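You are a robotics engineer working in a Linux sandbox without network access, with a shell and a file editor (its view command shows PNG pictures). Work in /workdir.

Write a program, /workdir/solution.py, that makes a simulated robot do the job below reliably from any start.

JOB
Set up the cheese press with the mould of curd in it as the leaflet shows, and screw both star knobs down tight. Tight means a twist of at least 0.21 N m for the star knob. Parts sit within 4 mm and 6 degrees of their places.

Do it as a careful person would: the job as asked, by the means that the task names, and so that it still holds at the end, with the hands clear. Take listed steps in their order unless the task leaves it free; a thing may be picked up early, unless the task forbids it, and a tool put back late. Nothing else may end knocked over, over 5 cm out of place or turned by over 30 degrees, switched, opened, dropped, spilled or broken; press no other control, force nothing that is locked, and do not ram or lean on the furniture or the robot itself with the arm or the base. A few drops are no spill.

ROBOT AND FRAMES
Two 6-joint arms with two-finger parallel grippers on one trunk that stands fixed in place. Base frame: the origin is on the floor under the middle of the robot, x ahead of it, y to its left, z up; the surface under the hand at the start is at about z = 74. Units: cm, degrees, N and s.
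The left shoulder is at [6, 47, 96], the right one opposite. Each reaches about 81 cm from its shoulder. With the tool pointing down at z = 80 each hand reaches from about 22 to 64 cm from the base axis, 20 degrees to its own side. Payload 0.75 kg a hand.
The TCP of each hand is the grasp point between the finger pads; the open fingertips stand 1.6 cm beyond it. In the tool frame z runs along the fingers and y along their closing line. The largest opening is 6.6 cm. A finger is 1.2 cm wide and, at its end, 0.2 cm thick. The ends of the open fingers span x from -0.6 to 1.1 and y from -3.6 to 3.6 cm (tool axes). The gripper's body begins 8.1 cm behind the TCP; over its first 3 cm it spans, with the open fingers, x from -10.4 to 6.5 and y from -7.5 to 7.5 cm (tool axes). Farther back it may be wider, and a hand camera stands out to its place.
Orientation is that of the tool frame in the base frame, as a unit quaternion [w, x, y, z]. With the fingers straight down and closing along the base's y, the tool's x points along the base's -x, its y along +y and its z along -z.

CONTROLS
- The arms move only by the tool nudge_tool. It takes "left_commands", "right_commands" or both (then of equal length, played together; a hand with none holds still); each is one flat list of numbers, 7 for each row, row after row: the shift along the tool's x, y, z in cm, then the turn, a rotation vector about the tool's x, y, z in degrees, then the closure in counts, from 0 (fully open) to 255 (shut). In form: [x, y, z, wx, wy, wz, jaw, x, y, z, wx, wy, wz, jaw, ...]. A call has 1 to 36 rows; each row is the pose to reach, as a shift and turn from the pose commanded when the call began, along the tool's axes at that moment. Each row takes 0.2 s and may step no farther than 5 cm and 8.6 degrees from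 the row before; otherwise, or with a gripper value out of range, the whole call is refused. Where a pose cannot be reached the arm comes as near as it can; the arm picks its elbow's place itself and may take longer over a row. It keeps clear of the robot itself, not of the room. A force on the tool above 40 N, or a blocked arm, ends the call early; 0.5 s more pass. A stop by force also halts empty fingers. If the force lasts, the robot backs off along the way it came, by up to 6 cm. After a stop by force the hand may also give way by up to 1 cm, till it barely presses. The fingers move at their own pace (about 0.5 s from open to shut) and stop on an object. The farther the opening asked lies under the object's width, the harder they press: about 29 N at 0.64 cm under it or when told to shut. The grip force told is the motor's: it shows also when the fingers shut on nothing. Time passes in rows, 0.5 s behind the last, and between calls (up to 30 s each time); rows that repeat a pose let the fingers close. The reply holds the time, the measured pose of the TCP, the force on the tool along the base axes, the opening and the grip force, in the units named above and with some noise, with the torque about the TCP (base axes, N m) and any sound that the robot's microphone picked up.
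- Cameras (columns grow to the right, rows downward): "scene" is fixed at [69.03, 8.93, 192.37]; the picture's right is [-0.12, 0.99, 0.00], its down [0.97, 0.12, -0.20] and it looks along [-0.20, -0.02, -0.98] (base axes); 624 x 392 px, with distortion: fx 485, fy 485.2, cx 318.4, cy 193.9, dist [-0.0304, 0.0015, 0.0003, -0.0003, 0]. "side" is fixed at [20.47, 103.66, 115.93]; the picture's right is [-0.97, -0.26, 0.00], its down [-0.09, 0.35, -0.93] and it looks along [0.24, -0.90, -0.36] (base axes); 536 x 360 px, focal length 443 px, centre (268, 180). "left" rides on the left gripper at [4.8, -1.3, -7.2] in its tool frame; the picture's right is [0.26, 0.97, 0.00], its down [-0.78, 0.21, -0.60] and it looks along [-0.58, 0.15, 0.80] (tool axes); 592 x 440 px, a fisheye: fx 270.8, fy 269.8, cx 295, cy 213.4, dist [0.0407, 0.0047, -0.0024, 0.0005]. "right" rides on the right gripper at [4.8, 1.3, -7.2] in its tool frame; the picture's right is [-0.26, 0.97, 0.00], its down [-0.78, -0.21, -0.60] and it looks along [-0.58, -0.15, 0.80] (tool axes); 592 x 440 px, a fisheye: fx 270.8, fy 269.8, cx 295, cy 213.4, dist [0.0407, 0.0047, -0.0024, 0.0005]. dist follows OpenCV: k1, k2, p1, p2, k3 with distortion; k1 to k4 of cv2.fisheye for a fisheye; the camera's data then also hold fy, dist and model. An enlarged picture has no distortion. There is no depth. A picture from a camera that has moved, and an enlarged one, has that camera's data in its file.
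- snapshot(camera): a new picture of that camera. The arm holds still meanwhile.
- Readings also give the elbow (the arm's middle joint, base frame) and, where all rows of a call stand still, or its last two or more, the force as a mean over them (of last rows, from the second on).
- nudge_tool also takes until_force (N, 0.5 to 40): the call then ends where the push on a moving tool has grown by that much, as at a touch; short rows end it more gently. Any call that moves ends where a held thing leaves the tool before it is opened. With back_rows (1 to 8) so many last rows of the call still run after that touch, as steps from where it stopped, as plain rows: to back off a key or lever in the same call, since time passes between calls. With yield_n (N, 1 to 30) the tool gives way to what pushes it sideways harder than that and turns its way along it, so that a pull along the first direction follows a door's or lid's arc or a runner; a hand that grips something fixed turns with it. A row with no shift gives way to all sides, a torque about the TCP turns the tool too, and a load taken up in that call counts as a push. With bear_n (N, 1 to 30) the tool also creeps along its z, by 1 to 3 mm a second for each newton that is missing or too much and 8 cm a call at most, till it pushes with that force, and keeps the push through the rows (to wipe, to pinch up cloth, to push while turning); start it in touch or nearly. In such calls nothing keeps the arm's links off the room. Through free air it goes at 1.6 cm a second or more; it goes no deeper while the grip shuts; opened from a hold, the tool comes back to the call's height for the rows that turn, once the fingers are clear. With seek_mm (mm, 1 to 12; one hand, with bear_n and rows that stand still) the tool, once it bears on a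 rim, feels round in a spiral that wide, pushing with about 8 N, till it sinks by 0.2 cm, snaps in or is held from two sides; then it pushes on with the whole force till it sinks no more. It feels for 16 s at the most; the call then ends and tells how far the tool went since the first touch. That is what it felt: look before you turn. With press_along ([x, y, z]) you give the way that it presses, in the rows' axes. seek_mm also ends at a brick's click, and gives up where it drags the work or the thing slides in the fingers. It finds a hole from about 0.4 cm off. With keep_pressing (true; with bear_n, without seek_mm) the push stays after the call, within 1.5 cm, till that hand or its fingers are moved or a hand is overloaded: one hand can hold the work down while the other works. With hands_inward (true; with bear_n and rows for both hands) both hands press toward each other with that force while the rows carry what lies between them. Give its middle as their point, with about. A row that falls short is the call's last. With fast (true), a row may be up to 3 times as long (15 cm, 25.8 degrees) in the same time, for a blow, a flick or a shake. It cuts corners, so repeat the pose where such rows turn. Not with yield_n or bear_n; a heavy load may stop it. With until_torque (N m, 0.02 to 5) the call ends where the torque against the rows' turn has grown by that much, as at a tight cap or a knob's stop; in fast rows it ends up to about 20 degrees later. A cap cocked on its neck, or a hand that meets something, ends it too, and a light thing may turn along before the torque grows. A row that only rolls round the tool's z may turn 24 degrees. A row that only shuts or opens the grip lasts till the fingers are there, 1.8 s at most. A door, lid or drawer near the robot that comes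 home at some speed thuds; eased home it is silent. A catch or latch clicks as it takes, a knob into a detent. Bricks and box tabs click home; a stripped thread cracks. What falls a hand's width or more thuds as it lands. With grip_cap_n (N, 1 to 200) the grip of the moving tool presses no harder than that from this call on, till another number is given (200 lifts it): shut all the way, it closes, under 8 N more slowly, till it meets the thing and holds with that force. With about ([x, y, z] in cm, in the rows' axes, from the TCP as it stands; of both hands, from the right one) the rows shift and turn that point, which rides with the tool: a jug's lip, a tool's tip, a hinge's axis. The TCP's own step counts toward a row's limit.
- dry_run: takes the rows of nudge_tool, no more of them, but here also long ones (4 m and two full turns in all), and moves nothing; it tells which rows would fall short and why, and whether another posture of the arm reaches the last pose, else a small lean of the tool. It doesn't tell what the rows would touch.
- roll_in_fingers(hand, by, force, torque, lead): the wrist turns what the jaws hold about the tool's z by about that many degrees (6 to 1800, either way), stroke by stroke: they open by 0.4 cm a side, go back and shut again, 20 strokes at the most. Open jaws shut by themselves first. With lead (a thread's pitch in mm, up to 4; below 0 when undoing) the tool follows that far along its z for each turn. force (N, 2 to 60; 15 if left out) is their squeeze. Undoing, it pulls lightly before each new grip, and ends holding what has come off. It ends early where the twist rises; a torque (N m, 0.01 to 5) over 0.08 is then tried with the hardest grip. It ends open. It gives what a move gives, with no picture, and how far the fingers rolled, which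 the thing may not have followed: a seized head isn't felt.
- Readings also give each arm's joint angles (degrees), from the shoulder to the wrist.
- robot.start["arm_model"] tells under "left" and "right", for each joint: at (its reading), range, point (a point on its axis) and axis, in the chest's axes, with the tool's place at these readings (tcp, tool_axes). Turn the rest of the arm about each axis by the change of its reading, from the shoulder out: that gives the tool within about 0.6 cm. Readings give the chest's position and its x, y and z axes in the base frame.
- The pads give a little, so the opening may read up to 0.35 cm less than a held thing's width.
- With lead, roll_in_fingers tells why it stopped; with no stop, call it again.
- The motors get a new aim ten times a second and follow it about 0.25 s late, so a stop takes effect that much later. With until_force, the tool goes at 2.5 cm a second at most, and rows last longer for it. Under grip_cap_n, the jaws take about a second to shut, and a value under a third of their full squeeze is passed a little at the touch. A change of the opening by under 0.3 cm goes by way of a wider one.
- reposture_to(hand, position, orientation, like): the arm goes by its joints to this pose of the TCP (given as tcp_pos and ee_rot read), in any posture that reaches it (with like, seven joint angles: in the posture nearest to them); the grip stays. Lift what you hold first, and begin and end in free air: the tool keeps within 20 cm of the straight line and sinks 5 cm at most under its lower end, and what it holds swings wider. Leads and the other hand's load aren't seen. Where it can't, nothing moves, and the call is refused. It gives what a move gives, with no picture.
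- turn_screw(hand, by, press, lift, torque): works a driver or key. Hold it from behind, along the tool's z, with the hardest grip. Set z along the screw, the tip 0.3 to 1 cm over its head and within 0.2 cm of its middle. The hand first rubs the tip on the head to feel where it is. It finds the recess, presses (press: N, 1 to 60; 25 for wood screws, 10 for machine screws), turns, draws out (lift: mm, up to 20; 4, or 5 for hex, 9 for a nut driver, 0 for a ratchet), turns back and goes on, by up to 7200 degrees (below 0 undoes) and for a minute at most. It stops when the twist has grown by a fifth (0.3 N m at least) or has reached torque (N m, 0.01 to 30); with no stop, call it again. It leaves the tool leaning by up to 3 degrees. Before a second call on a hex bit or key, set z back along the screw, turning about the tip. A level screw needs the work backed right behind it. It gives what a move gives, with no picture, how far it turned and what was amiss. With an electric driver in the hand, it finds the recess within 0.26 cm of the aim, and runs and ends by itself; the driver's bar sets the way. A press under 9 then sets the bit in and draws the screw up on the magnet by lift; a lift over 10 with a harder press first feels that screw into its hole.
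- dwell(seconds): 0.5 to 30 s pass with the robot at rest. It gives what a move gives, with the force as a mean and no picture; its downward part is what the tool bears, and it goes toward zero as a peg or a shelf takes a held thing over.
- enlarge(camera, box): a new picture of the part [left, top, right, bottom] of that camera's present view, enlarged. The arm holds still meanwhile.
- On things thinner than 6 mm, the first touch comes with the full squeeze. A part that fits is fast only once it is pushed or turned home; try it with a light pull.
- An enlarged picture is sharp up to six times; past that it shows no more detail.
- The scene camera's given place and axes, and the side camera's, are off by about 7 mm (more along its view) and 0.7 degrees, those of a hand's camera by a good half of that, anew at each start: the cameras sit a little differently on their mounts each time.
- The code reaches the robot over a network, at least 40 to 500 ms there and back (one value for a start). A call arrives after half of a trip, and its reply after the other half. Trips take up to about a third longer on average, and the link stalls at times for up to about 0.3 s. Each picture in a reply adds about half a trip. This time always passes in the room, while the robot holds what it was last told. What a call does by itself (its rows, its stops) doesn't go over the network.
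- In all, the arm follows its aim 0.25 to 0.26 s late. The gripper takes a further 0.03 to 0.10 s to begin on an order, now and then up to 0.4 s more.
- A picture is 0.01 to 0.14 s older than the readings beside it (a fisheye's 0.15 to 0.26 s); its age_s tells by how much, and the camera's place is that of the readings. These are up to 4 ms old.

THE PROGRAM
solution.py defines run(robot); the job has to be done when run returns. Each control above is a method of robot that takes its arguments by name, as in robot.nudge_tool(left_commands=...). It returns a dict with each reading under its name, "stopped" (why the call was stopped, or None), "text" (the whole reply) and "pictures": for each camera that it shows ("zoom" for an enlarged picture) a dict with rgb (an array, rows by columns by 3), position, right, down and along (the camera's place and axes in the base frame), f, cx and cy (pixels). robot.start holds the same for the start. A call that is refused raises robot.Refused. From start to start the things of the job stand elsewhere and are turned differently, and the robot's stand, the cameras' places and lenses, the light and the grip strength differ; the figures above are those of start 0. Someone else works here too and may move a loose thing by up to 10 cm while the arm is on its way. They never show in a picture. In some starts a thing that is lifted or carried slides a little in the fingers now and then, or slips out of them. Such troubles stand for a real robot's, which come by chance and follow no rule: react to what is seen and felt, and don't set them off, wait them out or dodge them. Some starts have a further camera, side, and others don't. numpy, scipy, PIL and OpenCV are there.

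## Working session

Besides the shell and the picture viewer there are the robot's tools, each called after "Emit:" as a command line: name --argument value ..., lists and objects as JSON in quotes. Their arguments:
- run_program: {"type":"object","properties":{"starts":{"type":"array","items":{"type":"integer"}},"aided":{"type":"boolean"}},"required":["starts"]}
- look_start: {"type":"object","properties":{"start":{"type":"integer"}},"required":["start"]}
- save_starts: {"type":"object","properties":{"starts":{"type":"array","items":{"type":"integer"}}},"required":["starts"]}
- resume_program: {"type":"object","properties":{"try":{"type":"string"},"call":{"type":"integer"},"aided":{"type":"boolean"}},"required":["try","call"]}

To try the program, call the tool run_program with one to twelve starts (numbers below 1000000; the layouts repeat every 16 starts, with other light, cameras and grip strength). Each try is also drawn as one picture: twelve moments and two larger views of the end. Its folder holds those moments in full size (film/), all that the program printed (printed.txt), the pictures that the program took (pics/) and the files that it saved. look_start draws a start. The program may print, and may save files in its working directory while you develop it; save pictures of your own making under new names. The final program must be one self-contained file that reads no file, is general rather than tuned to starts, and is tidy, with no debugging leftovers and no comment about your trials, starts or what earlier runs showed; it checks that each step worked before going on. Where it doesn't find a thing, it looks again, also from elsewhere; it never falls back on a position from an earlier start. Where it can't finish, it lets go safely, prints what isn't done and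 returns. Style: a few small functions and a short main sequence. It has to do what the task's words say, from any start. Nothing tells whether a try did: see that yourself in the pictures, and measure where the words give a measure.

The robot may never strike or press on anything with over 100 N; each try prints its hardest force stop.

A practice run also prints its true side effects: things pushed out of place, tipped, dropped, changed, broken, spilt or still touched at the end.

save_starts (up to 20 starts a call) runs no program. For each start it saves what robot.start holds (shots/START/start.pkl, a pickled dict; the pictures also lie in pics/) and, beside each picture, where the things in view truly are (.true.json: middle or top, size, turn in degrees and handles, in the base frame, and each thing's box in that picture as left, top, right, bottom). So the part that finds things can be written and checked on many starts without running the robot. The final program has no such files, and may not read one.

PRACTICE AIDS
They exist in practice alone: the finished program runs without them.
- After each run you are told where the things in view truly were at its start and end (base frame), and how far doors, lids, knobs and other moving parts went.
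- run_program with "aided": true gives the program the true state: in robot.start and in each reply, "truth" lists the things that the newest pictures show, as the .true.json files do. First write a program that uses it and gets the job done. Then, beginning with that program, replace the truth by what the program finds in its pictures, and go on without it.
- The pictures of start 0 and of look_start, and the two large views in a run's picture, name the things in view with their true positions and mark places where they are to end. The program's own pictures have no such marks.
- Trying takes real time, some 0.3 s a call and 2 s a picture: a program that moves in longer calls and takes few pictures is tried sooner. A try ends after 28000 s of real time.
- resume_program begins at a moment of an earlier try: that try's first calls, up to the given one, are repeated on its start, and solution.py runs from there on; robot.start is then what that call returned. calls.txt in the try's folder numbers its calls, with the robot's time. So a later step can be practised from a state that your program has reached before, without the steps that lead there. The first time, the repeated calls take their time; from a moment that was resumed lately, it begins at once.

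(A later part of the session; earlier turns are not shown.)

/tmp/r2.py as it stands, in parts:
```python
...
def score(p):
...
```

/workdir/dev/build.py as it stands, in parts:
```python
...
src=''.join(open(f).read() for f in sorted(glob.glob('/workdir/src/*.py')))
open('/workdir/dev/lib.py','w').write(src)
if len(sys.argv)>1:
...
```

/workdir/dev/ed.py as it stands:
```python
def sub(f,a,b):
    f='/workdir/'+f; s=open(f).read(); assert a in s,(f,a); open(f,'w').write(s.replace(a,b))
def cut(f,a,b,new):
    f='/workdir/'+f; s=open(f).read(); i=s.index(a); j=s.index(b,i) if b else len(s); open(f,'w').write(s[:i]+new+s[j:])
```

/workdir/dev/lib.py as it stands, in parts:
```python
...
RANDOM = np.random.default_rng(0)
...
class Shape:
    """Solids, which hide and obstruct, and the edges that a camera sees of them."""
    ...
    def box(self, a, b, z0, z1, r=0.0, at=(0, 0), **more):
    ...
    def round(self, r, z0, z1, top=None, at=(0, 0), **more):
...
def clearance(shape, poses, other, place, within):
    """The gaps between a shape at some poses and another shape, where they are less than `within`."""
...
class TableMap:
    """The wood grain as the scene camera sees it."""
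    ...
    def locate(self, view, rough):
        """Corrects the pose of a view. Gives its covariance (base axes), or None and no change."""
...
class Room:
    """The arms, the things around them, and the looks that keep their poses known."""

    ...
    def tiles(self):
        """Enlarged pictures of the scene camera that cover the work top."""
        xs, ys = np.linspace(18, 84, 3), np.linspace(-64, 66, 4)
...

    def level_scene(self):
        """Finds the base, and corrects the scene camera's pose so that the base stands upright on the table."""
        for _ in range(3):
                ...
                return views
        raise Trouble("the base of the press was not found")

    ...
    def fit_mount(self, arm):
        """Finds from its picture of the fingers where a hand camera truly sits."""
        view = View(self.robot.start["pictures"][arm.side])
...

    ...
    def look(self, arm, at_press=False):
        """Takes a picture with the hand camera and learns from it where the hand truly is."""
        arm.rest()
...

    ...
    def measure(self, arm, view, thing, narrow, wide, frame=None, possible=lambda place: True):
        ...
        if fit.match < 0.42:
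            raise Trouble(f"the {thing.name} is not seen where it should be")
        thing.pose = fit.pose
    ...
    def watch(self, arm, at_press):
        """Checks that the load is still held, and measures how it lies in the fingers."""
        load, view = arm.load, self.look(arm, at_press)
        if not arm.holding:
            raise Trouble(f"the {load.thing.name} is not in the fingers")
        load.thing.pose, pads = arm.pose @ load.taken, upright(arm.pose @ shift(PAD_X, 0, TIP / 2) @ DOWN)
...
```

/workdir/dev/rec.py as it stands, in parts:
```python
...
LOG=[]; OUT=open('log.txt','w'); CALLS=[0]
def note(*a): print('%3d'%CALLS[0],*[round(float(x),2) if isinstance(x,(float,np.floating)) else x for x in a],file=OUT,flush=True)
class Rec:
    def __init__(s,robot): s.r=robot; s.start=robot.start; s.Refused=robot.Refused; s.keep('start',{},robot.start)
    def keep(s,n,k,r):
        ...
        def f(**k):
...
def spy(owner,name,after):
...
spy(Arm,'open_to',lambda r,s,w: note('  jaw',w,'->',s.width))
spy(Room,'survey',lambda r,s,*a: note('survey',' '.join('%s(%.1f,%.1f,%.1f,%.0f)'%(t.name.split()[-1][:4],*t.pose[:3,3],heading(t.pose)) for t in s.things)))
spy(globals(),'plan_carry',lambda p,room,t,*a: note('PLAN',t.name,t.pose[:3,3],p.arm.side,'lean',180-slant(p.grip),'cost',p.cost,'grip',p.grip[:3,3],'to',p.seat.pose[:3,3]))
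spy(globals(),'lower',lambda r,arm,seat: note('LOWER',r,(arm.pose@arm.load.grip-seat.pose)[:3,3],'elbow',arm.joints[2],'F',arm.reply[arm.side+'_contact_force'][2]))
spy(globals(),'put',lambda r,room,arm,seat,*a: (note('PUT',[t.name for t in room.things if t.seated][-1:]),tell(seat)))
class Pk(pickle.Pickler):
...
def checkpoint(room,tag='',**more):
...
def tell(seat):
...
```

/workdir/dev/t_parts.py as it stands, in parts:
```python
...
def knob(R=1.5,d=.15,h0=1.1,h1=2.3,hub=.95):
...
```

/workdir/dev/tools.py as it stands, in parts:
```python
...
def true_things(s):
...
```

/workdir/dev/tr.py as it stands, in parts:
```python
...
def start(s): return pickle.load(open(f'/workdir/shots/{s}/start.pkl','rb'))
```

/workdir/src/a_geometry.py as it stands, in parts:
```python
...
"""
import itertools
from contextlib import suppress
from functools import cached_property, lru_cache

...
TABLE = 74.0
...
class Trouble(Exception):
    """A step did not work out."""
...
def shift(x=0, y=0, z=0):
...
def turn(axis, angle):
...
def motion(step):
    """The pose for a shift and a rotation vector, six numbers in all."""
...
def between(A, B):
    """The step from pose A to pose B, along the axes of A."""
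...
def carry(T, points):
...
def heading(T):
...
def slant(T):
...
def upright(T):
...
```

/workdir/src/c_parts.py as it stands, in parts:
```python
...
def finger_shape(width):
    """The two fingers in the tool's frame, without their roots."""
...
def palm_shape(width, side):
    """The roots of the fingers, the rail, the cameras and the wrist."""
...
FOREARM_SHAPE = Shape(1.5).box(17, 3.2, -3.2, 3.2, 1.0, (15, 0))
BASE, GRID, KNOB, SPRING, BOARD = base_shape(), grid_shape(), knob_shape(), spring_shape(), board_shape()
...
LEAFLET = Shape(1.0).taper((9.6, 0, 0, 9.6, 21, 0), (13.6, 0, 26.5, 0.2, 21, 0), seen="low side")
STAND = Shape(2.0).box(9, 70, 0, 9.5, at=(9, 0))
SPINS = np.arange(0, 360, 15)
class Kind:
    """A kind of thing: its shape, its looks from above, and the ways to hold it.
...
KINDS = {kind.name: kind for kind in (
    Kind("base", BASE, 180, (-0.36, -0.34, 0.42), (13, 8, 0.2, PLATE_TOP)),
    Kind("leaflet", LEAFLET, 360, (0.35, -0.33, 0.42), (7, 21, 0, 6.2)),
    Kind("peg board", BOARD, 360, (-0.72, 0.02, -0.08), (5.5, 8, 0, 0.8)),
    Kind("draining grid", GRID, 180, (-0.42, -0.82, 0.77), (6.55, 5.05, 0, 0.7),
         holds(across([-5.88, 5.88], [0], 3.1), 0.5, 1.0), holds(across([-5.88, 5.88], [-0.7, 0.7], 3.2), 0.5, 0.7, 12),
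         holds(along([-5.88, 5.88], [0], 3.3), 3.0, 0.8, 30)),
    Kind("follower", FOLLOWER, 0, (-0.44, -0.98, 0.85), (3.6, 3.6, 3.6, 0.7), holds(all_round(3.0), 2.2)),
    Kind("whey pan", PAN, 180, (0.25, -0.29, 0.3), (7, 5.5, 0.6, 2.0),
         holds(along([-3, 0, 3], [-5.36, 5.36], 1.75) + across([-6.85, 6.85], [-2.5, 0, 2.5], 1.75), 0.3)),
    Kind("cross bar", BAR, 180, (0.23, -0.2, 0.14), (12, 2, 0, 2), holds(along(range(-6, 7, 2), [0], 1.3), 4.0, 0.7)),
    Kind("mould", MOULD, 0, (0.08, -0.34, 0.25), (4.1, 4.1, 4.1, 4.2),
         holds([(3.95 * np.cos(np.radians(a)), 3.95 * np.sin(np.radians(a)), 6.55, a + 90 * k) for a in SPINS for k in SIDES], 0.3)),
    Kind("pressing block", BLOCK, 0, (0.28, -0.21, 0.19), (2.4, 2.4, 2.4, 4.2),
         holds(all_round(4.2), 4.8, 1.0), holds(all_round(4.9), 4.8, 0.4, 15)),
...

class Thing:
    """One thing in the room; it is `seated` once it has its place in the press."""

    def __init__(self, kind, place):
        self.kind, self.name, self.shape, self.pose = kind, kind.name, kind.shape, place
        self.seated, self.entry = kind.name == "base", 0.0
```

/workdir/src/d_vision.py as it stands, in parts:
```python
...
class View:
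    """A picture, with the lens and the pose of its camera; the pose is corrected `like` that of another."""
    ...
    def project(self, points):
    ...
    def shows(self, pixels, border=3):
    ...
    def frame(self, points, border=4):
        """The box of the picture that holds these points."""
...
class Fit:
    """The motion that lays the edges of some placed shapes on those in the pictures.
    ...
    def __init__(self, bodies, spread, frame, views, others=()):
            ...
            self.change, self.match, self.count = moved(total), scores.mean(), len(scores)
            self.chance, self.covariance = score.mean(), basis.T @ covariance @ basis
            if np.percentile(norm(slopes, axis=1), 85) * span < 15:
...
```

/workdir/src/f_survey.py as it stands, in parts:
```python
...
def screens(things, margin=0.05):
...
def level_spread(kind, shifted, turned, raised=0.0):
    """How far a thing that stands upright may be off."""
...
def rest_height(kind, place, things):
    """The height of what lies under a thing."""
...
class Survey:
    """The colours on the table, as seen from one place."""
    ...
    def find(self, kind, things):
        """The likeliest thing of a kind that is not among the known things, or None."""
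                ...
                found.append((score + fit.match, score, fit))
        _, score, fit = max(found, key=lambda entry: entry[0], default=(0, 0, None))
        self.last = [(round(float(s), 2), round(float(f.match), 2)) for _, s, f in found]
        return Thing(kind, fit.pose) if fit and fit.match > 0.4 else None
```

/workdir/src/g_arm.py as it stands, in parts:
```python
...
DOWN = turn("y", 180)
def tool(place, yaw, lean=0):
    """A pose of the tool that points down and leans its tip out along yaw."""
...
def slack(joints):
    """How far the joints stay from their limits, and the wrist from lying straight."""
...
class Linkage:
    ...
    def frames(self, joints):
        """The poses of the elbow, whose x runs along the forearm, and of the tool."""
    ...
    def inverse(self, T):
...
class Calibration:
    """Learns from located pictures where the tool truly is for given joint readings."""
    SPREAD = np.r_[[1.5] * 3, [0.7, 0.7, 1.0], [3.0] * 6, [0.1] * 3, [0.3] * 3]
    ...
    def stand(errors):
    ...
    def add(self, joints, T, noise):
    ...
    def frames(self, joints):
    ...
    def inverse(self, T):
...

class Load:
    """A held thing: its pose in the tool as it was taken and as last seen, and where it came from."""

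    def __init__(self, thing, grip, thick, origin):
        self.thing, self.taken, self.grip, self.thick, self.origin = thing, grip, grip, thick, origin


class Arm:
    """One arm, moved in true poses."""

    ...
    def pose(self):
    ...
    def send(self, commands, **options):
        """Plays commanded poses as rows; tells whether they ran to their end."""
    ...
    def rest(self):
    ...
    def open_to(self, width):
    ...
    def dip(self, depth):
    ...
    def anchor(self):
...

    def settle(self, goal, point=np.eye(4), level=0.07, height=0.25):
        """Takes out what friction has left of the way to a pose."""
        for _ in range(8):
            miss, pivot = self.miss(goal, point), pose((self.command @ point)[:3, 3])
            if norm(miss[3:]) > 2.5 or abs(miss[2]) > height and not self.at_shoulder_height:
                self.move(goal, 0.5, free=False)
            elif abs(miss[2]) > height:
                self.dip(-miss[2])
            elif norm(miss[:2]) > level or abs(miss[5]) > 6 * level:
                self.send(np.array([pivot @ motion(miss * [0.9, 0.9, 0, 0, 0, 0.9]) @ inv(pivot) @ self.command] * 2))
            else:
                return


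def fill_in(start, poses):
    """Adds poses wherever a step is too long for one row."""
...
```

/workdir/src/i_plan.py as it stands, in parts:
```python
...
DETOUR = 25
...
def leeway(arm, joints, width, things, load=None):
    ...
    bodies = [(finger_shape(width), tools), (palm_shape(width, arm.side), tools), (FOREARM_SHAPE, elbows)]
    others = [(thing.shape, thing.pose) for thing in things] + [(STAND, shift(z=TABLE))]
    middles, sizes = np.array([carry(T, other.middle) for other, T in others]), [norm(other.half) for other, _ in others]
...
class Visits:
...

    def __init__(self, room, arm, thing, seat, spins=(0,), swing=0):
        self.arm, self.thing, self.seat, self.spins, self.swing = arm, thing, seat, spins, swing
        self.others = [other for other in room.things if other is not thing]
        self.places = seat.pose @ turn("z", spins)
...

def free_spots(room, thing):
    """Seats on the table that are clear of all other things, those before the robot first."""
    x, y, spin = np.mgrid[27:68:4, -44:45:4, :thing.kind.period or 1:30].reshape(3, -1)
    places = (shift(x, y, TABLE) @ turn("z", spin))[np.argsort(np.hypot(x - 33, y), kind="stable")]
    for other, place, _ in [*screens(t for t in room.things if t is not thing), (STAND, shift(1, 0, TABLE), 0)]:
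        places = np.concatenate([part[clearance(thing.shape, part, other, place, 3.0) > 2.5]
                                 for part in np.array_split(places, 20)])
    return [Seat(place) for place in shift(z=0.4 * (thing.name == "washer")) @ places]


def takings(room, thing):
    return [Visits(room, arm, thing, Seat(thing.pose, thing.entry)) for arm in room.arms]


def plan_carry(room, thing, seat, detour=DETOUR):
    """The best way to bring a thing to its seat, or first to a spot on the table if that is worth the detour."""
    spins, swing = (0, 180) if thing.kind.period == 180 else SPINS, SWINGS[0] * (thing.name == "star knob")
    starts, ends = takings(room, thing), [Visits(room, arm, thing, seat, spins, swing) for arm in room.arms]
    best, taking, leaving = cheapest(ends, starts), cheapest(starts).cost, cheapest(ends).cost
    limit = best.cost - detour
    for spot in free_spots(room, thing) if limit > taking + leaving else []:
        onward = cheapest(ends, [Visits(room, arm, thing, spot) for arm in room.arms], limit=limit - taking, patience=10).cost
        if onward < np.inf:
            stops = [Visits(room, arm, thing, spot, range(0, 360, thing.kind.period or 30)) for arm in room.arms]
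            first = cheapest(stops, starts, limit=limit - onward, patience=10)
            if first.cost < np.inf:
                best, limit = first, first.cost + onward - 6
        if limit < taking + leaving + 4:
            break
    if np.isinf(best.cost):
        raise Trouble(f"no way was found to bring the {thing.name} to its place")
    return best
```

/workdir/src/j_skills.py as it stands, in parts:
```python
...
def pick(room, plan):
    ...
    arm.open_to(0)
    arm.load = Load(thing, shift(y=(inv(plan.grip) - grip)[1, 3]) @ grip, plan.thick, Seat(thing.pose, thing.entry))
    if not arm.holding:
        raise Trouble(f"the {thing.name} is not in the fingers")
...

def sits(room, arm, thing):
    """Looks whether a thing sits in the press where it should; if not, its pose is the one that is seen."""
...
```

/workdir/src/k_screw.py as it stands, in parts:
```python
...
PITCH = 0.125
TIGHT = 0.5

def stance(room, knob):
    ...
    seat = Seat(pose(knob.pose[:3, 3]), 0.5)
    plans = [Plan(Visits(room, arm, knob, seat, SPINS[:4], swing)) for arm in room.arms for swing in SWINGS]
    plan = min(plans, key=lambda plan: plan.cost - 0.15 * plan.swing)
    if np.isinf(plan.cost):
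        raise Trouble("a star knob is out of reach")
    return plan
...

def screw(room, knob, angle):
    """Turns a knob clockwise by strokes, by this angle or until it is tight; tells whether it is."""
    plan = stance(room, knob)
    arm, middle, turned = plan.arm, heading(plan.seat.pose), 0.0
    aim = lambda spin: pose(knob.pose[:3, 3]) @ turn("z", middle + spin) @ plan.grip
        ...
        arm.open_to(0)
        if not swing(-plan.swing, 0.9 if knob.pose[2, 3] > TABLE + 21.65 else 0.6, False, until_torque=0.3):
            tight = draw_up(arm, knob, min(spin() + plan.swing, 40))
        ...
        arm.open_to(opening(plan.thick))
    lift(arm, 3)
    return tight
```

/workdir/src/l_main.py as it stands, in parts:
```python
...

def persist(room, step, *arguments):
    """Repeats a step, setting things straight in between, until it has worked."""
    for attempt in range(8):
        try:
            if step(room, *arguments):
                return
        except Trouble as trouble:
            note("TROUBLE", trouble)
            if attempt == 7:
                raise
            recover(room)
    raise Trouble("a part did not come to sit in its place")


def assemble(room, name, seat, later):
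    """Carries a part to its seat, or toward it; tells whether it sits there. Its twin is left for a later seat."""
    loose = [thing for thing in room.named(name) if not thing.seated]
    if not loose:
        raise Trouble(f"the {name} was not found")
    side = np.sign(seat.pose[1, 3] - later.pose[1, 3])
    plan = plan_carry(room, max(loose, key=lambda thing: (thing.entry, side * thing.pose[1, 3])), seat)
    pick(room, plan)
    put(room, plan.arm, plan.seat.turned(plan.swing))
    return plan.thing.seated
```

View /tmp/a.png

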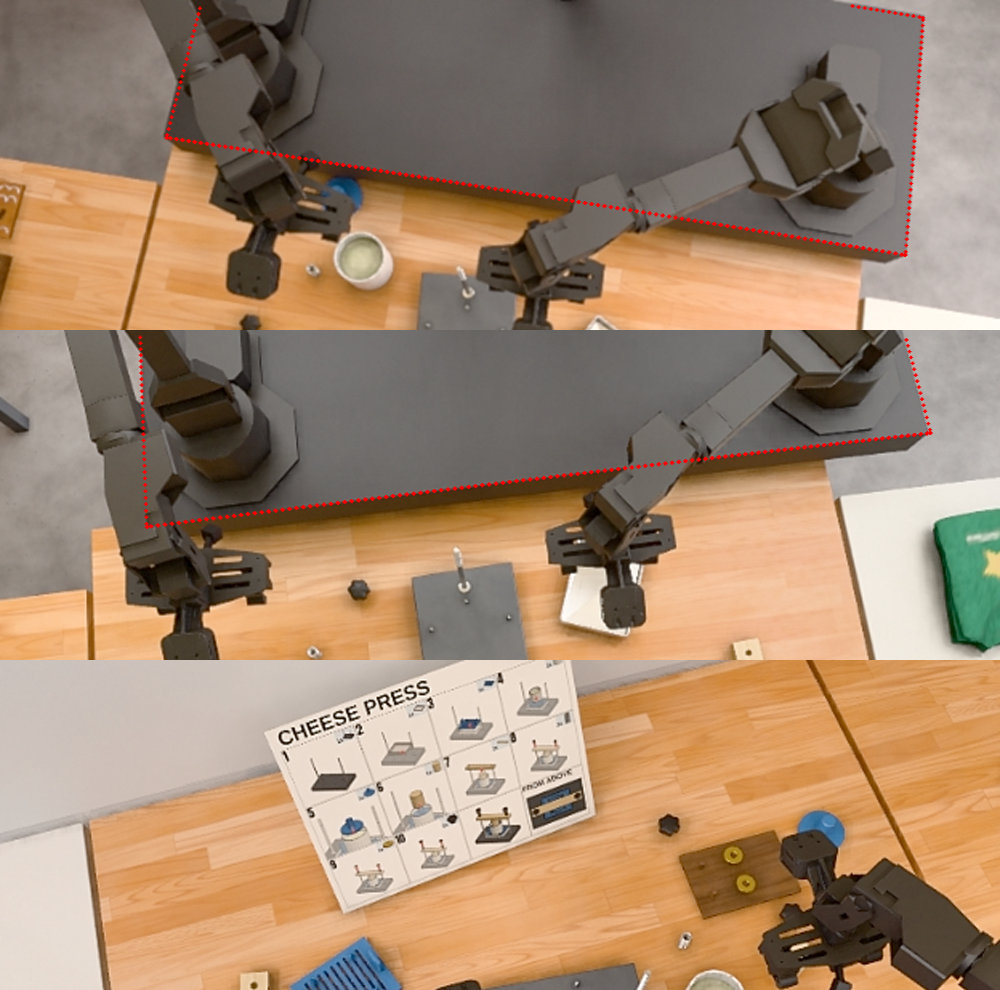

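```bash
cd /workdir && cp -r src data/src_021 && python3 - <<'E'
import sys; sys.path.insert(0,'dev')
from ed import *
# ---- parts
sub('src/c_parts.py','STAND = Shape(2.0).box(9, 70, 0, 9.5, at=(9, 0))','STAND = Shape(2.0).box(8.6, 61, 0, 10, at=(8.6, 0))')
sub('src/c_parts.py','''    Kind("leaflet", LEAFLET''','''    Kind("stand", STAND, 360, (-1.2, -0.3, 0.4), (8.6, 61, 0, 10)),
    Kind("leaflet", LEAFLET''')
cut('src/c_parts.py','class Thing:',None,'''class Thing:
    """One thing in the room. It is `seated` once it has its place in the press; `entry` is how deep it is in its guides."""

    def __init__(self, kind, place):
        self.kind, self.name, self.shape, self.pose = kind, kind.name, kind.shape, place
        self.seated, self.entry = kind.name == "base", 0.0


''')
sub('src/f_survey.py','''        self.last = [(round(float(s), 2), round(float(f.match), 2)) for _, s, f in found]
''','')
sub('src/f_survey.py','_, score, fit = max(found, key=lambda entry: entry[0], default=(0, 0, None))','fit = max(found, key=lambda entry: entry[0], default=[None])[-1]')
sub('src/d_vision.py','self.chance, self.covariance = score.mean(), basis.T @ covariance @ basis','self.covariance = basis.T @ covariance @ basis')
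# ---- arm
cut('src/g_arm.py','    def settle(self','def fill_in','''    def settle(self, goal, point=np.eye(4), level=0.07, height=0.25):
        """Takes out what friction has left of the way to a pose; asks for less when that takes long."""
        for ease in np.maximum(np.arange(-1, 11) / 3, 1):
            miss, pivot = self.miss(goal, point), pose((self.command @ point)[:3, 3])
            if norm(miss[3:]) > 2.5 * ease or abs(miss[2]) > height * ease and not self.at_shoulder_height:
                self.move(goal, 0.5, free=False)
            elif abs(miss[2]) > height * ease:
                self.dip(-miss[2])
            elif norm(miss[:2]) > level * ease or abs(miss[5]) > 6 * level * ease:
                self.send(np.array([pivot @ motion(miss * [0.9, 0.9, 0, 0, 0, 0.9]) @ inv(pivot) @ self.command] * 2))
            else:
                return


''')
cut('src/g_arm.py','class Load:','class Arm:','''class Load:
    """A held thing: its pose in the tool as it was taken and as last seen, the seat it came from and the one it is over."""

    def __init__(self, thing, grip, thick, origin):
        self.thing, self.taken, self.grip, self.thick = thing, grip, grip, thick
        self.origin = self.over = origin


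''')
E
cat > src/h_room.py <<'E'
# ---------------------------------------------------------------- the room

WANTED = ["leaflet", "peg board", "draining grid", "follower", "whey pan", "cross bar", "mould", "pressing block",
          "star knob", "star knob", "washer", "washer", "spring", "spring"]
LOOKOUTS = [(36, 40, 108, 30, -10), (40, 15, 108, -80, 0), (62, 25, 106, -15, 25)]


def refit(thing, views, others, narrow, wide, frame=None, possible=lambda place: True):
    """Fits a thing near its pose, or farther off if it fits clearly better there; also tells whether it is near."""
    fit = lambda spin, spread: Fit([(thing.shape, thing.pose @ turn("z", spin))], spread,
                                   thing.pose if frame is None else frame, views, others)
    near, far = fit(0, narrow), [fit(spin, wide) for spin in ((0, -20, 20) if thing.kind.period == 60 else (0,))]
    best = max([near] + [one for one in far if one.match > near.match + 0.08 and possible(one.pose)], key=lambda one: one.match)
    return best, best is near


class Room:
    """The arms, the things around them, and the looks that keep their poses known."""

    def __init__(self, robot):
        self.robot, self.things, self.stand = robot, [], Thing(KINDS["stand"], shift(z=TABLE))
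        self.arms = [Arm(robot, side) for side in ("left", "right")]
        self.scene = View(robot.start["pictures"]["scene"])
        self.base = self.map = None
        for arm in self.arms:
            self.fit_mount(arm)

    def explore(self):
        """Draws the arms aside, maps the table, finds the things on it and learns the errors of the arms."""
        for arm in self.arms:
            arm.anchor()
            arm.dip(min(-1, arm.pose[2, 3] - 107))
            self.park(arm)
        views = self.level_scene()
        self.map = TableMap(views)
        self.recognise(views)
        for arm in self.arms:
            self.look_around(arm)
        self.stand.pose = Calibration.stand(np.mean([arm.calibration.errors for arm in self.arms], 0)) @ shift(z=TABLE)
        return True

    def named(self, name):
        return [thing for thing in self.things if thing.name == name]

    def loose(self):
        return [thing for thing in self.things if len(thing.kind.holds) and not thing.seated]

    def missing(self):
        return list((Counter(WANTED) - Counter(thing.name for thing in self.things)).elements())

    def obstacles(self, arm=None):
        held = arm and arm.load and arm.load.thing
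        return [thing for thing in self.things if thing is not held] + [self.stand]

    def zoom(self, camera, view, points):
        return View(self.robot.enlarge(camera=camera, box=view.frame(points))["pictures"]["zoom"], like=view)

    def tiles(self):
        """Enlarged pictures of the scene camera that cover the work top."""
        xs, ys = np.linspace(18, 84, 3), np.linspace(-64, 66, 4)
        return [self.zoom("scene", self.scene, np.array([[x, y, TABLE] for x in xs[i:i + 2] for y in ys[j:j + 2]]))
                for i in range(2) for j in range(3)]

    def level_scene(self):
        """Finds the base, and corrects the scene camera's pose so that the base stands upright on the table."""
        views = self.tiles()
        base = Survey(views).find(KINDS["base"], [])
        if not base:
            raise Trouble("the base of the press was not found")
        close = self.zoom("scene", self.scene, carry(base.pose, BASE.points))
        fit = Fit([(BASE, base.pose)], [0.3, 0.3, 1, 0.8, 0.8, 0.5], base.pose, [close] + views)
        base.pose = shift(*fit.pose[:2, 3], TABLE) @ turn("z", heading(fit.pose))
        for view in views + [self.scene]:
            view.pose = base.pose @ inv(fit.pose) @ view.pose
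        self.base, self.things = base, [base]
        return views

    def follow_press(self, arm):
        """Looks past an arm with the scene camera whether the press has been moved, and where to; tells whether it has."""
        base, (elbow, hand) = self.base, arm.calibration.frames(arm.joints)
        others = self.hiding(arm, [base]) + [(palm_shape(round(arm.width, 1), arm.side), hand, 1), (FOREARM_SHAPE, elbow, 1)]
        spreads = level_spread(base.kind, 0.03, 0.1), level_spread(base.kind, 0.6, 2)
        fit, unmoved = refit(base, [self.zoom("scene", self.scene, carry(base.pose, BASE.points))], others, *spreads)
        if fit.match < 0.45:
            views = self.tiles()
            found = Survey(views).find(base.kind, [])
            other = found and refit(found, views, others, *spreads)[0]
            if other and other.match > fit.match + 0.15:
                fit, unmoved = other, False
        change = fit.pose @ inv(base.pose)
        note("PRESS", fit.match, fit.count, unmoved, between(base.pose, fit.pose))
        if unmoved or fit.match < 0.45 or norm(between(base.pose, fit.pose) * [1, 1, 0, 0, 0, 0.2]) < 0.25:
            return False
        for thing in self.things:
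            thing.pose = change @ thing.pose if thing.seated or thing.entry else thing.pose
        return True

    def recognise(self, views):
        """Adds the missing things that these views, all from one place, show."""
        survey = self.missing() and Survey(views)
        for name in self.missing():
            self.things += filter(None, [survey.find(KINDS[name], self.things)])

    def survey(self):
        """Finds anew all things that are not in the press; for those that are missing, the hands look as well."""
        for arm in self.arms:
            self.park(arm)
        self.follow_press(self.arms[0])
        views = self.tiles()
        self.things = [thing for thing in self.things if thing.seated or thing.entry]
        self.recognise(views)
        for arm in self.arms:
            if self.missing():
                self.look_around(arm)

    def look_around(self, arm):
        """Looks from a few postures high over the table, which also teaches the errors of the arm."""
        k, views = np.sign(arm.linkage.shoulder[1]), []
        for x, y, z, yaw, lean in LOOKOUTS:
            self.travel(arm, tool((x, k * y, z), k * yaw, lean))
            views.append(self.look(arm))
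        self.park(arm)
        for view in views:
            self.recognise([view])

    def fit_mount(self, arm):
        """Finds from its picture of the fingers where a hand camera truly sits."""
        view = View(self.robot.start["pictures"][arm.side])
        fit = Fit([(finger_shape(arm.width), arm.reading)], [0.3, 0.3, 0.3, 0, 0, 0], arm.reading, [view])
        arm.mount = inv(fit.pose) @ view.pose

    def travel(self, arm, goal):
        for other in self.arms:
            if other is not arm:
                self.park(other)
        self.go(arm, arm.calibration.inverse(goal))

    def go(self, arm, joints):
        if abs(joints - arm.joints).max() > 3:
            path = route(arm, joints, round(arm.width + 0.1, 1), self.obstacles(arm), arm.load)
            if not arm.follow(path, 0.7 if arm.load else 0.9):
                raise Trouble("the arm was stopped on its way")

    def park(self, arm):
        k = np.sign(arm.linkage.shoulder[1])
        self.go(arm, arm.linkage.inverse(tool((30, k * 70, 108), k * 44)))

    def hiding(self, arm, things):
        """What, near a hand, may hide these things from a camera."""
        if arm.load and arm.load.thing not in things:
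            arm.load.thing.pose = arm.pose @ arm.load.grip
        near = lambda thing: min(norm(thing.pose[:2, 3] - T[:2, 3]) for T in (arm.pose, things[0].pose)) < 25 + thing.kind.radius
        others = screens([thing for thing in self.things if thing not in things and near(thing)], 0.1)
        return others + [(finger_shape(round(arm.width, 1)), arm.pose, 0.1)]

    def look(self, arm, at_press=False):
        """Takes a picture with the hand camera and learns from it where the hand truly is."""
        arm.rest()
        view = View(self.robot.snapshot(camera=arm.side)["pictures"][arm.side])
        view.pose = arm.pose @ arm.mount
        known = len(arm.calibration.joints) > 2
        covariance = self.map.locate(view, rough=False) if known else None
        if covariance is None:
            covariance = self.map.locate(view, rough=True)
        if at_press:
            covariance = self.fit_press(arm, view, np.diag([0.3] * 3 + [0.6] * 3) ** 2 if covariance is None else covariance)
        if covariance is not None:
            noise = np.sqrt(np.diag(covariance).reshape(2, 3).mean(1)).repeat(3) + ([0.01] * 3 + [0.03] * 3)
            arm.calibration.add(arm.joints, view.pose @ inv(arm.mount), noise)
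        view.pose = arm.pose @ arm.mount
        return view

    def fit_press(self, arm, view, covariance):
        """Refines the pose of a view by what it shows of the base; gives its new covariance."""
        spread = 2 * covariance + np.diag([0.05] * 3 + [0.03] * 3) ** 2
        fit = Fit([(BASE, self.base.pose)], spread, pose(view.pose[:3, 3]), [view], self.hiding(arm, [self.base]))
        view.pose = inv(fit.change) @ view.pose
        return fit.covariance

    def close_up(self, arm, view, thing):
        """An enlarged part of the view if the thing is small, else the view."""
        points = carry(thing.pose, thing.shape.points)
        if thing.kind.radius > 3 or not view.shows(view.project(points)).all():
            return view
        return self.zoom(arm.side, view, np.r_[points + 0.4, points - 0.4])

    def measure(self, arm, view, thing, *spreads, **options):
        """Corrects the pose of a thing by a view of the hand camera; tells whether it was nearly right."""
        fit, near = refit(thing, [self.close_up(arm, view, thing)], self.hiding(arm, [thing]), *spreads, **options)
        if fit.match < 0.42:
            raise Trouble(f"the {thing.name} is not seen where it should be")
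        thing.pose = fit.pose
        return near

    def watch(self, arm, at_press):
        """Checks that the load is still held, and measures how it lies in the fingers."""
        load, view = arm.load, self.look(arm, at_press)
        if not arm.holding:
            raise Trouble(f"the {load.thing.name} is not in the fingers")
        load.thing.pose, pads = arm.pose @ load.taken, upright(arm.pose @ shift(PAD_X, 0, TIP / 2) @ DOWN)
        pinched = lambda place: clearance(finger_shape(round(arm.width, 1)), arm.pose[None], load.thing.shape, place, 1) < 0.15
        firm = self.measure(arm, view, load.thing, [0.12, 0.08, 0.2, 1, 2, 1], [0.4, 0.1, 0.5, 2, 7, 2], frame=pads, possible=pinched)
        load.grip = inv(arm.pose) @ load.thing.pose
        load.taken = load.taken if firm else load.grip


E
python3 - <<'E'
import sys; sys.path.insert(0,'/workdir/dev')
from ed import *
sub('src/a_geometry.py','import itertools\n','import itertools\nfrom collections import Counter\n')
# ---- planning
sub('src/i_plan.py',"others = [(thing.shape, thing.pose) for thing in things] + [(STAND, shift(z=TABLE))]","others = [(thing.shape, thing.pose) for thing in things]")
sub('src/i_plan.py',"def __init__(self, room, arm, thing, seat, spins=(0,), swing=0):","def __init__(self, things, arm, thing, seat, spins=(0,), swing=0):")
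sub('src/i_plan.py',"self.others = [other for other in room.things if other is not thing]","self.others = [other for other in things if other is not thing]")
cut('src/i_plan.py','def free_spots',None,'''def free_spots(room, thing):
    """Seats on the table that are clear of all other things, those before the robot first."""
    x, y, spin = np.mgrid[27:68:4, -44:45:4, :thing.kind.period or 1:30].reshape(3, -1)
    places = (shift(x, y, TABLE) @ turn("z", spin))[np.argsort(np.hypot(x - 33, y), kind="stable")]
    for other in room.obstacles():
        if other is not thing:
            places = np.concatenate([part[clearance(thing.shape, part, other.shape, other.pose, 3.0) > 2.5]
                                     for part in np.array_split(places, 20)])
    return [Seat(place) for place in shift(z=0.4 * (thing.name == "washer")) @ places]


def visits(room, thing, seat, *turns, more=()):
    """The visits of both arms to a seat, among all obstacles and maybe more."""
    return [Visits([*room.obstacles(), *more], arm, thing, seat, *turns) for arm in room.arms]


def takings(room, thing, more=()):
    return visits(room, thing, Seat(thing.pose, thing.entry), more=more)


def leavings(room, thing, spot):
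    return visits(room, thing, spot, range(0, 360, thing.kind.period or 30))


def plan_carry(room, thing, seat):
    """The best way to bring a thing to its seat, or first to a spot on the table if that is worth the detour."""
    spins, swing = (0, 180) if thing.kind.period == 180 else SPINS, SWINGS[0] * (thing.name == "star knob")
    starts, ends = takings(room, thing), visits(room, thing, seat, spins, swing)
    best, taking, leaving = cheapest(ends, starts), cheapest(starts).cost, cheapest(ends).cost
    limit = best.cost - DETOUR
    for spot in free_spots(room, thing) if limit > taking + leaving else []:
        onward = cheapest(ends, visits(room, thing, spot), limit=limit - taking, patience=10).cost
        if onward < np.inf:
            first = cheapest(leavings(room, thing, spot), starts, limit=limit - onward, patience=10)
            if first.cost < np.inf:
                best, limit = first, first.cost + onward - 6
        if limit < taking + leaving + 4:
            break
    return best


def plan_aside(room, thing):
    """A way to set a thing aside, far from its place and from the press; None if there is none."""
    starts = takings(room, thing)
    limit = cheapest(starts).cost + DETOUR
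    for spot in free_spots(room, thing) if limit < np.inf else []:
        if norm(spot.pose[:2, 3] - thing.pose[:2, 3]) > 12 and norm(spot.pose[:2, 3] - room.base.pose[:2, 3]) > 20:
            plan = cheapest(leavings(room, thing, spot), starts, limit=limit, patience=10)
            if plan.cost < limit:
                return plan
    return None


def plan_move(room, name, seat, later):
    """The next move toward filling a seat.

    First it sets aside what the part would put out of reach; then it carries the part, leaving its
    twin for a later seat; failing that, it sets aside the part's neighbours.
    """
    cost = lambda thing, *more: cheapest(takings(room, thing, more)).cost
    gap = lambda thing, other: norm(thing.pose[:2, 3] - other.pose[:2, 3])
    side, placed = np.sign(seat.pose[1, 3] - later.pose[1, 3]), Thing(KINDS[name], seat.pose)
    parts = sorted((thing for thing in room.loose() if thing.name == name),
                   key=lambda part: (-part.entry, max(cost(part), 40) - side * part.pose[1, 3] / 10))
    others = [thing for thing in room.loose() if thing not in parts[:1]]
    plans = itertools.chain(
        (plan_aside(room, thing) for thing in others if gap(thing, placed) < 25 and cost(thing, placed) > cost(thing) + 40),
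        (plan_carry(room, part, seat) for part in parts),
        (plan_aside(room, thing) for part in parts for thing in sorted(others, key=lambda thing: gap(thing, part))
         if 0 < gap(thing, part) < 12 + thing.kind.radius))
    for plan in plans if parts else []:
        if plan and plan.cost < np.inf:
            return plan
    raise Trouble(f"no way was found to bring the {name} to its place" if parts else f"the {name} was not found")


''')
# ---- skills
sub('src/j_skills.py','''    arm.load = Load(thing, shift(y=(inv(plan.grip) - grip)[1, 3]) @ grip, plan.thick, Seat(thing.pose, thing.entry))
''','''    arm.load = Load(thing, shift(y=(inv(plan.grip) - grip)[1, 3]) @ grip, plan.thick, Seat(thing.pose, thing.entry))
''')
cut('src/j_skills.py','def sits(',None,'''def sits(room, arm, thing, seat):
    """Looks whether a thing sits in its seat in the press; if not, its pose is the one that is seen."""
    entry, thing.entry = thing.entry, 0.0
    room.measure(arm, room.look(arm, True), thing, [0.12, 0.12, 0.12, 0.7, 0.7, 1], [0.5, 0.5, 0.8, 4, 4, 3],
                 possible=lambda place: place[2, 3] > seat.pose[2, 3] - 0.25)
    miss, thing.entry = inv(seat.pose) @ thing.pose, entry
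    spin = heading(miss)
    thing.seated = bool(norm(miss[:2, 3]) < 0.5 and miss[2, 3] < 0.6 and slant(miss) < 6)
    if thing.seated:
        thing.pose = seat.turned(spin).pose
    return thing.seated


def put(room, arm, seat):
    """Sets the held thing into a seat, trying a little beside it where it sticks."""
    load, at_press = arm.load, bool(seat.carrier)
    thing, aim = load.thing, lambda height: shift(z=height) @ seat.pose @ inv(load.grip)
    enter = catch_thread if at_press and thing.name == "star knob" else lower
    room.travel(arm, aim(seat.rise))
    if at_press and room.follow_press(arm):
        raise Trouble("the press was moved")
    room.watch(arm, at_press)
    load.over = seat
    outward = np.degrees(np.arctan2(*(seat.pose[:2, 3] - arm.linkage.shoulder[:2])[::-1]))
    for nudge in NUDGES:
        arm.move(aim(seat.entry + 0.9), 0.4)
        room.watch(arm, at_press)
        offset = carry(turn("z", outward), np.r_[nudge, 0] - [0.04, 0, 0])
        arm.settle(pose(offset) @ aim(seat.entry + 0.9), load.grip, 0.06 if at_press else 0.2, 0.5)
        if enter(arm, seat):
            break
    else:
        raise Trouble(f"the {thing.name} does not go down to its place")
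    let_go(arm, seat.turned(heading(inv(seat.pose) @ arm.pose @ load.grip)))
    if not at_press:
        thing.pose[2, 3] = rest_height(thing.kind, thing.pose[:3, 3], room.things)
    elif enter is catch_thread:
        thing.seated = True
    else:
        sits(room, arm, thing, seat)


def put_back(room, arm):
    """Sets the held thing down where it came from or on a free spot, else on what lies under it."""
    load = arm.load
    spots = (spot.turned(spin) for spot in free_spots(room, load.thing) for spin in range(0, 360, 60))
    for seat in itertools.chain([] if load.origin.entry else [load.origin], spots):
        ends = shift(z=[0.3, seat.rise]) @ seat.pose @ inv(load.grip)
        joints = arm.calibration.inverse(ends)
        if slack(joints).min() > -3 and leeway(arm, joints, opening(load.thick), room.obstacles(arm)).min() > 0:
            with suppress(Trouble):
                room.travel(arm, ends[1])
                break
    else:
        here = arm.pose @ load.grip
        seat = Seat(shift(z=TABLE - here[2, 3]) @ here, here[2, 3] - TABLE)
    lower(arm, seat)
    let_go(arm, Seat(arm.pose @ load.grip))


def empty_hands(room):
    """Puts back what is still held and opens the fingers."""
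    for arm in room.arms:
        if arm.holding:
            put_back(room, arm)
        if arm.load:
            load, arm.load = arm.load, None
            load.thing.pose, load.thing.entry = load.over.pose, load.over.entry
            arm.open_to(opening(load.thick))
        elif arm.jaw == 255:
            arm.open_to(opening(arm.width))


''')
sub('src/k_screw.py','Visits(room, arm, knob','Visits(room.obstacles(), arm, knob')
sub('src/k_screw.py','TIGHT = 0.5','TIGHT = 0.45\nTOUCHING = TABLE + 21.5')
sub('src/k_screw.py','''def screw(room, knob, angle):
    """Turns a knob clockwise by strokes, by this angle or until it is tight; tells whether it is."""
    plan = stance(room, knob)
''','''def screw(room, knob):
    """Turns a knob by strokes down to its washer, or from there by most of a turn; tells whether it has come tight."""
    plan, angle = stance(room, knob), max(300, 360 * (knob.pose[2, 3] - TOUCHING) / PITCH)
''')
sub('src/k_screw.py','knob.pose[2, 3] > TABLE + 21.65','knob.pose[2, 3] > TOUCHING + 0.15')
sub('src/k_screw.py','''    lift(arm, 3)
    return tight
''','''    lift(arm, 3)
    if tight and knob.pose[2, 3] > TOUCHING + 0.3:
        raise Trouble("a star knob jams before it is down")
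    return tight


def tighten(room):
    """Screws the knobs down in turn, so that the bar stays level, until both have proved tight twice running."""
    proofs = 0
    for _ in range(8):
        proofs = proofs + 1 if all([screw(room, knob) for knob in room.named("star knob")]) else 0
        if proofs == 2:
            return True
    raise Trouble("the star knobs do not come tight")


''')
cut('src/l_main.py','def persist',None,'''def persist(room, step, *arguments):
    """Repeats a step until it has worked; after any trouble it first empties the hands and looks around anew."""
    trouble = None
    for _ in range(10):
        try:
            if trouble and room.map:
                empty_hands(room)
                room.survey()
            trouble = None
            if step(room, *arguments):
                return
        except (Trouble, room.robot.Refused) as error:
            note("TROUBLE", error)
            trouble = error
    raise trouble or Trouble("a part did not come to sit in its place")


def assemble(room, name, seat, later):
    """Makes the next move toward filling a seat; tells whether a part sits there now."""
    for thing in room.loose():
        if thing.entry:
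            plan = cheapest(takings(room, thing))
            if plan.cost < np.inf:
                plan.arm.open_to(opening(plan.thick))
                room.travel(plan.arm, shift(z=plan.seat.rise) @ thing.pose @ plan.grip)
                if sits(room, plan.arm, thing, seat):
                    return True
    plan = plan_move(room, name, seat, later)
    pick(room, plan)
    put(room, plan.arm, plan.seat.turned(plan.swing))
    return plan.thing.seated


def unfinished(room):
    parts = Counter({name: len(places) for name, places, _, _ in STEPS}) - Counter(t.name for t in room.things if t.seated)
    return [f"the {name} is not in place" for name in parts.elements()] + ["the star knobs are not screwed tight"]


def run(robot):
    room = Room(robot)
    try:
        persist(room, Room.explore)
        note("STEP", "ready", room)
        for name, places, height, entry in STEPS:
            seats = [Seat(shift(x, 0, height), entry, room.base) for x in places]
            for seat in seats:
                persist(room, assemble, name, seat, seats[-1])
                note("STEP", name, room)
        persist(room, tighten)
        print("The press is set up and both star knobs are tight.")
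    except (Trouble, robot.Refused) as trouble:
        print(f"Stopped, as {trouble}. Not done: {'; '.join(unfinished(room))}.")
    with suppress(Trouble, robot.Refused):
        empty_hands(room)
    for arm in room.arms:
        with suppress(Trouble, robot.Refused):
            room.park(arm)
''')
E
cat dev/build.py
```

```text
import glob,sys
src=''.join(open(f).read() for f in sorted(glob.glob('/workdir/src/*.py')))
open('/workdir/dev/lib.py','w').write(src)
if len(sys.argv)>1:
    tail=''.join(open('/workdir/dev/'+a).read() for a in sys.argv[1:] if a!='-')
    open('/workdir/solution.py','w').write(src.rstrip('\n')+'\n'+('\n\n'+tail if tail else ''))
```

```bash
cd /workdir && python3 - <<'E'
import sys; sys.path.insert(0,'/workdir/dev')
from ed import *
sub('src/h_room.py','''        views = self.level_scene()
        self.map = TableMap(views)
        self.recognise(views)
        for arm in self.arms:
            self.look_around(arm)
''','''        views = self.tiles()
        self.level_scene(self.find_base(views), views)
        self.map = TableMap(views)
        self.recognise(views)
        for view in [view for arm in self.arms for view in self.look_around(arm)]:
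            self.recognise([view])
''')
cut('src/h_room.py','    def level_scene','        close = self.zoom','''    def find_base(self, views):
        """The base as the scene camera's views show it, or else as a hand camera does."""
        found = [Survey(views).find(KINDS["base"], [])]
        for arm in self.arms:
            if not any(found):
                self.map = TableMap(views)
                found = [Survey([view]).find(KINDS["base"], []) for view in self.look_around(arm)]
                arm.calibration = Calibration(arm.linkage)
        if not any(found):
            raise Trouble("the base of the press was not found")
        return next(filter(None, found))

    def level_scene(self, base, views):
        """Corrects the scene camera's pose so that the base stands upright on the table."""
''')
sub('src/h_room.py','''        self.base, self.things = base, [base]
        return views
''','''        self.base, self.things = base, [base]
''')
sub('src/h_room.py','''            if self.missing():
                self.look_around(arm)
''','''            for view in self.look_around(arm) if self.missing() else []:
                self.recognise([view])
''')
sub('src/h_room.py','''        for view in views:
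            self.recognise([view])

    def fit_mount''','''        return views

    def fit_mount''')
sub('src/h_room.py','"""Looks from a few postures','"""Views from a few postures')
sub('src/h_room.py','which also teaches the errors','which also teach the errors')
sub('src/l_main.py','if trouble and room.map:','if trouble and room.base:')
cut('src/j_skills.py','def sits(','def put(','''def sits(room, arm, thing, seat):
    """Looks whether a thing sits in its seat in the press; if not, its pose is the one that is seen."""
    room.measure(arm, room.look(arm, True), thing, [0.12, 0.12, 0.12, 0.7, 0.7, 1], [0.5, 0.5, 0.8, 4, 4, 3],
                 possible=lambda place: place[2, 3] > seat.pose[2, 3] - 0.25)
    miss = inv(seat.pose) @ thing.pose
    thing.seated = bool(norm(miss[:2, 3]) < 0.5 and miss[2, 3] < 0.6 and slant(miss) < 6)
    if thing.seated:
        thing.pose = seat.turned(heading(miss)).pose
    return thing.seated


def inspect(room, thing, seat):
    """Looks again, from up to three sides, whether a thing sits in its seat; forgets it if it is not seen there."""
    for _ in range(3):
        ways = takings(room, thing)
        for way in ways:
            way.costs += RANDOM.uniform(0, 30, way.costs.shape)
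        plan = cheapest(ways)
        with suppress(Trouble):
            if plan.cost < np.inf:
                plan.arm.open_to(opening(plan.thick))
                room.travel(plan.arm, shift(z=plan.seat.rise) @ thing.pose @ plan.grip)
                return sits(room, plan.arm, thing, seat)
    room.things.remove(thing)
    raise Trouble(f"the {thing.name} is not seen in the press")


''')
cut('src/j_skills.py','def put_back(','    else:\n        here','''def put_back(room, arm):
    """Sets the held thing down where it came from or on a free spot, else on what lies under it."""
    load = arm.load
    aim = lambda seat, height: shift(z=height) @ seat.pose @ inv(load.grip)

    def within_reach(seat):
        joints = arm.calibration.inverse(aim(seat, [0.3, seat.rise]))
        return slack(joints).min() > -3 and leeway(arm, joints, opening(load.thick), room.obstacles(arm)).min() > 0

    spots = [spot.turned(spin) for spot in free_spots(room, load.thing) for spin in range(0, 360, 60)]
    for seat in itertools.islice(filter(within_reach, [load.origin] * (load.origin.entry == 0) + spots), 4):
        with suppress(Trouble):
            room.travel(arm, aim(seat, seat.rise))
            break
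''')
cut('src/l_main.py','    for thing in room.loose():','    plan = plan_move','''    if any(inspect(room, thing, seat) for thing in room.loose() if thing.entry):
        return True
''')
# dev harness
sub('dev/rec.py',"def note(*a): print(","def note(*a):\n    if a[0]=='STEP': return checkpoint(a[2],a[1])\n    print(")
sub('dev/rec.py',"spy(Room,'survey',","spy(Room,'recognise',")
sub('dev/rec.py',"spy(globals(),'plan_carry',lambda p,room,t,*a: note('PLAN',t.name,t.pose[:3,3],","spy(globals(),'plan_move',lambda p,*a: note('PLAN',p.thing.name,p.thing.pose[:3,3],")
sub('dev/rec.py',"def run(robot):","main=run\ndef run(robot):")
sub('dev/rec.py',"(note('PUT',[t.name for t in room.things if t.seated][-1:]),tell(seat))","(note('PUT',sum(t.seated for t in room.things)),tell(seat))")
E
cat > dev/t_plan.py <<'E'
"""t_plan.py [-m seed] layouts: dry run of the planner; -m moves things at random"""
from tools import *
class Fake:
    def __init__(s,st): s.start=st
def fake_room(s):
    room=Room.__new__(Room); r=Fake(start(s)); room.arms=[Arm(r,k) for k in('left','right')]; room.things=true_things(s); room.base=room.named('base')[0]; room.stand=Thing(KINDS['stand'],shift(z=TABLE)); return room
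def lean(p): return round(180-slant(p.grip))
def dry(room,tag):
    out=[]; t0=time.time()
    for n,places,z,entry in STEPS:
        seats=[Seat(shift(x,0,z),entry,room.base) for x in places]
        for seat in seats:
            if any(t.name==n and t.seated and norm(t.pose[:3,3]-seat.pose[:3,3])<1 for t in room.things): continue
            o=n.split()[-1][:4]+':'
            try:
              for _ in range(6):
                p=plan_move(room,n,seat,seats[-1]); t=p.thing; o+=('' if t.name==n else '[%s]'%t.name)+'%s%d/%d'%(p.arm.side[0],lean(p),p.cost); t.pose=p.seat.pose; t.pose[2,3]-=.4*(t.name=='washer' and not p.seat.carrier)
                if p.seat.carrier: t.seated=True; break
                o+='>(%.0f,%.0f)>'%tuple(t.pose[:2,3])
              else: raise Trouble
            except Trouble:
                t=[t for t in room.loose() if t.name==n][0]; o+='!!!!!(%.0f,%.0f)'%tuple(t.pose[:2,3]); t.pose=seat.pose; t.seated=True
            out.append(o)
    for k in room.named('star knob'):
        try: p=stance(room,k); out.append('%s%d/%d/sw%d'%(p.arm.side[0],lean(p),p.cost,p.swing))
        except Trouble: out.append('!!!!!stance')
    print(tag,'%.0fs'%(time.time()-t0),' '.join(out),flush=True)
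if __name__=='__main__':
  for s in (map(int,sys.argv[1:]) if len(sys.argv)>1 else range(16)): dry(fake_room(s),s)
E
python3 dev/build.py && cd dev && (python3 t_plan.py 0 1 2 3 4 5 6 7 > /tmp/p1.txt & python3 t_plan.py 8 9 10 11 12 13 14 15 > /tmp/p2.txt; wait); cat /tmp/p1.txt /tmp/p2.txt
```

```text
0 20s pan:l0/2 grid:l30/33 moul:r30/16>(31,0)>l0/0 foll:r0/1>(31,0)>l5/4 bloc:l10/5 bar:l20/13 spri:l10/7 spri:l45/77 wash:r0/0>(31,0)>l10/16 wash:r35/18 knob:l45/28 knob:r40/37 l20/10/sw62 r45/22/sw32
1 3s pan:l5/5 grid:l30/40 moul:r0/1 foll:r10/7 bloc:r10/6 bar:l0/1>(31,12)>r5/3 spri:r0/1 spri:r35/20 wash:r0/1 wash:r35/19 knob:r0/1 knob:r40/23 r0/0/sw92 r40/20/sw32
2 4s pan:r15/17 grid:l55/61 moul:r0/1 foll:r10/7 bloc:r15/9 bar:l0/1>(31,0)>r25/17 spri:r40/25 spri:r30/16 wash:r40/22 wash:r10/5 knob:r50/30 knob:r15/8 l50/25/sw32 r15/7/sw32
3 9s pan:l20/15 grid:l45/39 moul:r0/0 foll:r0/1 bloc:r0/1 bar:[spring]r35/45>(31,8)>l0/1>(35,4)>r0/0 spri:r20/10 spri:r0/1 wash:r20/11 wash:r0/1 knob:r25/14 knob:r0/1 r0/0/sw92 r25/12/sw32
4 4s pan:l10/8 grid:l45/47 moul:r0/0 foll:r0/1 bloc:r55/38 bar:l0/1>(35,4)>r0/0 spri:r20/11 spri:r0/1 wash:r20/10 wash:r10/6 knob:r35/19 knob:r0/1 r0/0/sw92 r25/12/sw32
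5 3s pan:l0/0>(31,4)>r0/0 grid:l30/40 moul:r0/0 foll:r0/1 bloc:r0/1 bar:l0/1>(35,4)>r0/1 spri:r20/12 spri:r25/13 wash:r0/1 wash:r25/13 knob:r20/12 knob:r30/18 r35/17/sw32 r0/0/sw92
6 3s pan:l5/4 grid:l30/37 moul:r0/1 foll:r0/2 bloc:r0/0 bar:l0/1>(31,12)>r5/4 spri:r0/1 spri:r20/12 wash:r0/1 wash:r20/11 knob:r25/15 knob:r45/40 r0/0/sw92 r25/12/sw32
7 3s pan:l0/5 grid:l35/43 moul:r30/17 foll:r0/1 bloc:r50/62 bar:l0/1>(31,8)>r0/0 spri:r45/24 spri:r0/1 wash:r40/22 wash:r5/3 knob:r50/32 knob:r15/8 l45/22/sw32 r0/0/sw92
8 4s pan:l0/1 grid:l30/39 moul:r0/0 foll:r5/4 bloc:r30/16 bar:l25/16 spri:r0/1 spri:r40/21 wash:r0/0 wash:r40/21 knob:r0/2 knob:r50/30 r5/2/sw92 l15/8/sw32
9 6s pan:l0/0 grid:l50/56 moul:r0/1 foll:r10/6 bloc:r35/19 bar:l0/3 spri:r5/5 spri:r0/1>(27,0)>l0/0 wash:r0/1 wash:r50/27 knob:r45/34 knob:r25/15>(27,-4)>l0/0 l0/0/sw92 r5/4/sw92
10 4s pan:l5/4 grid:l40/35 moul:r0/1 foll:r15/8 bloc:r15/9 bar:l0/1>(31,0)>r15/9 spri:r50/28 spri:r5/4 wash:r50/27 wash:r10/8 knob:r40/33>(31,0)>l25/15 knob:r10/6 r15/7/sw62 l25/12/sw32
11 13s pan:l0/1 grid:l30/38 moul:l10/7 foll:r25/15 bloc:r35/19 bar:l0/1 spri:r35/19 spri:r50/26 wash:r35/19 wash:r45/25 knob:r45/25 knob:r0/1>(31,-4)>l40/22 l35/18/sw32 l0/0/sw92
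12 6s pan:r0/1 grid:l0/2>(31,4)>l30/36 moul:r0/0 foll:r0/1 bloc:r0/1 bar:l0/1>(35,0)>r0/0 spri:r0/1 spri:r15/9 wash:r0/1 wash:r15/8 knob:r20/14 knob:r20/12 r20/10/sw32 r0/0/sw92
13 3s pan:l20/12 grid:l55/47 moul:r0/1 foll:r50/41 bloc:r5/4 bar:l0/1>(31,4)>r0/0 spri:r0/1 spri:r40/22 wash:r0/1 wash:r40/22 knob:r0/1 knob:r50/28 r50/26/sw32 r0/0/sw92
14 5s pan:l0/1 grid:l50/47 moul:l15/8 foll:r45/24 bloc:r45/26 bar:l20/37 spri:r0/0>(31,0)>l15/8 spri:r35/18 wash:r0/0>(31,0)>l15/18 wash:r35/18 knob:r0/1>(31,0)>l20/11 knob:r50/46 l20/10/sw32 r45/22/sw32
15 11s pan:l0/1 grid:l30/53 moul:l0/0 foll:r45/25 bloc:r45/24 bar:l0/1 spri:r40/23 spri:r40/25>(31,0)>l20/11 wash:r40/22 wash:r10/16>(31,0)>l20/22 knob:r50/38 knob:r0/0>(31,0)>l25/14 l25/12/sw32 l0/0/sw92
```

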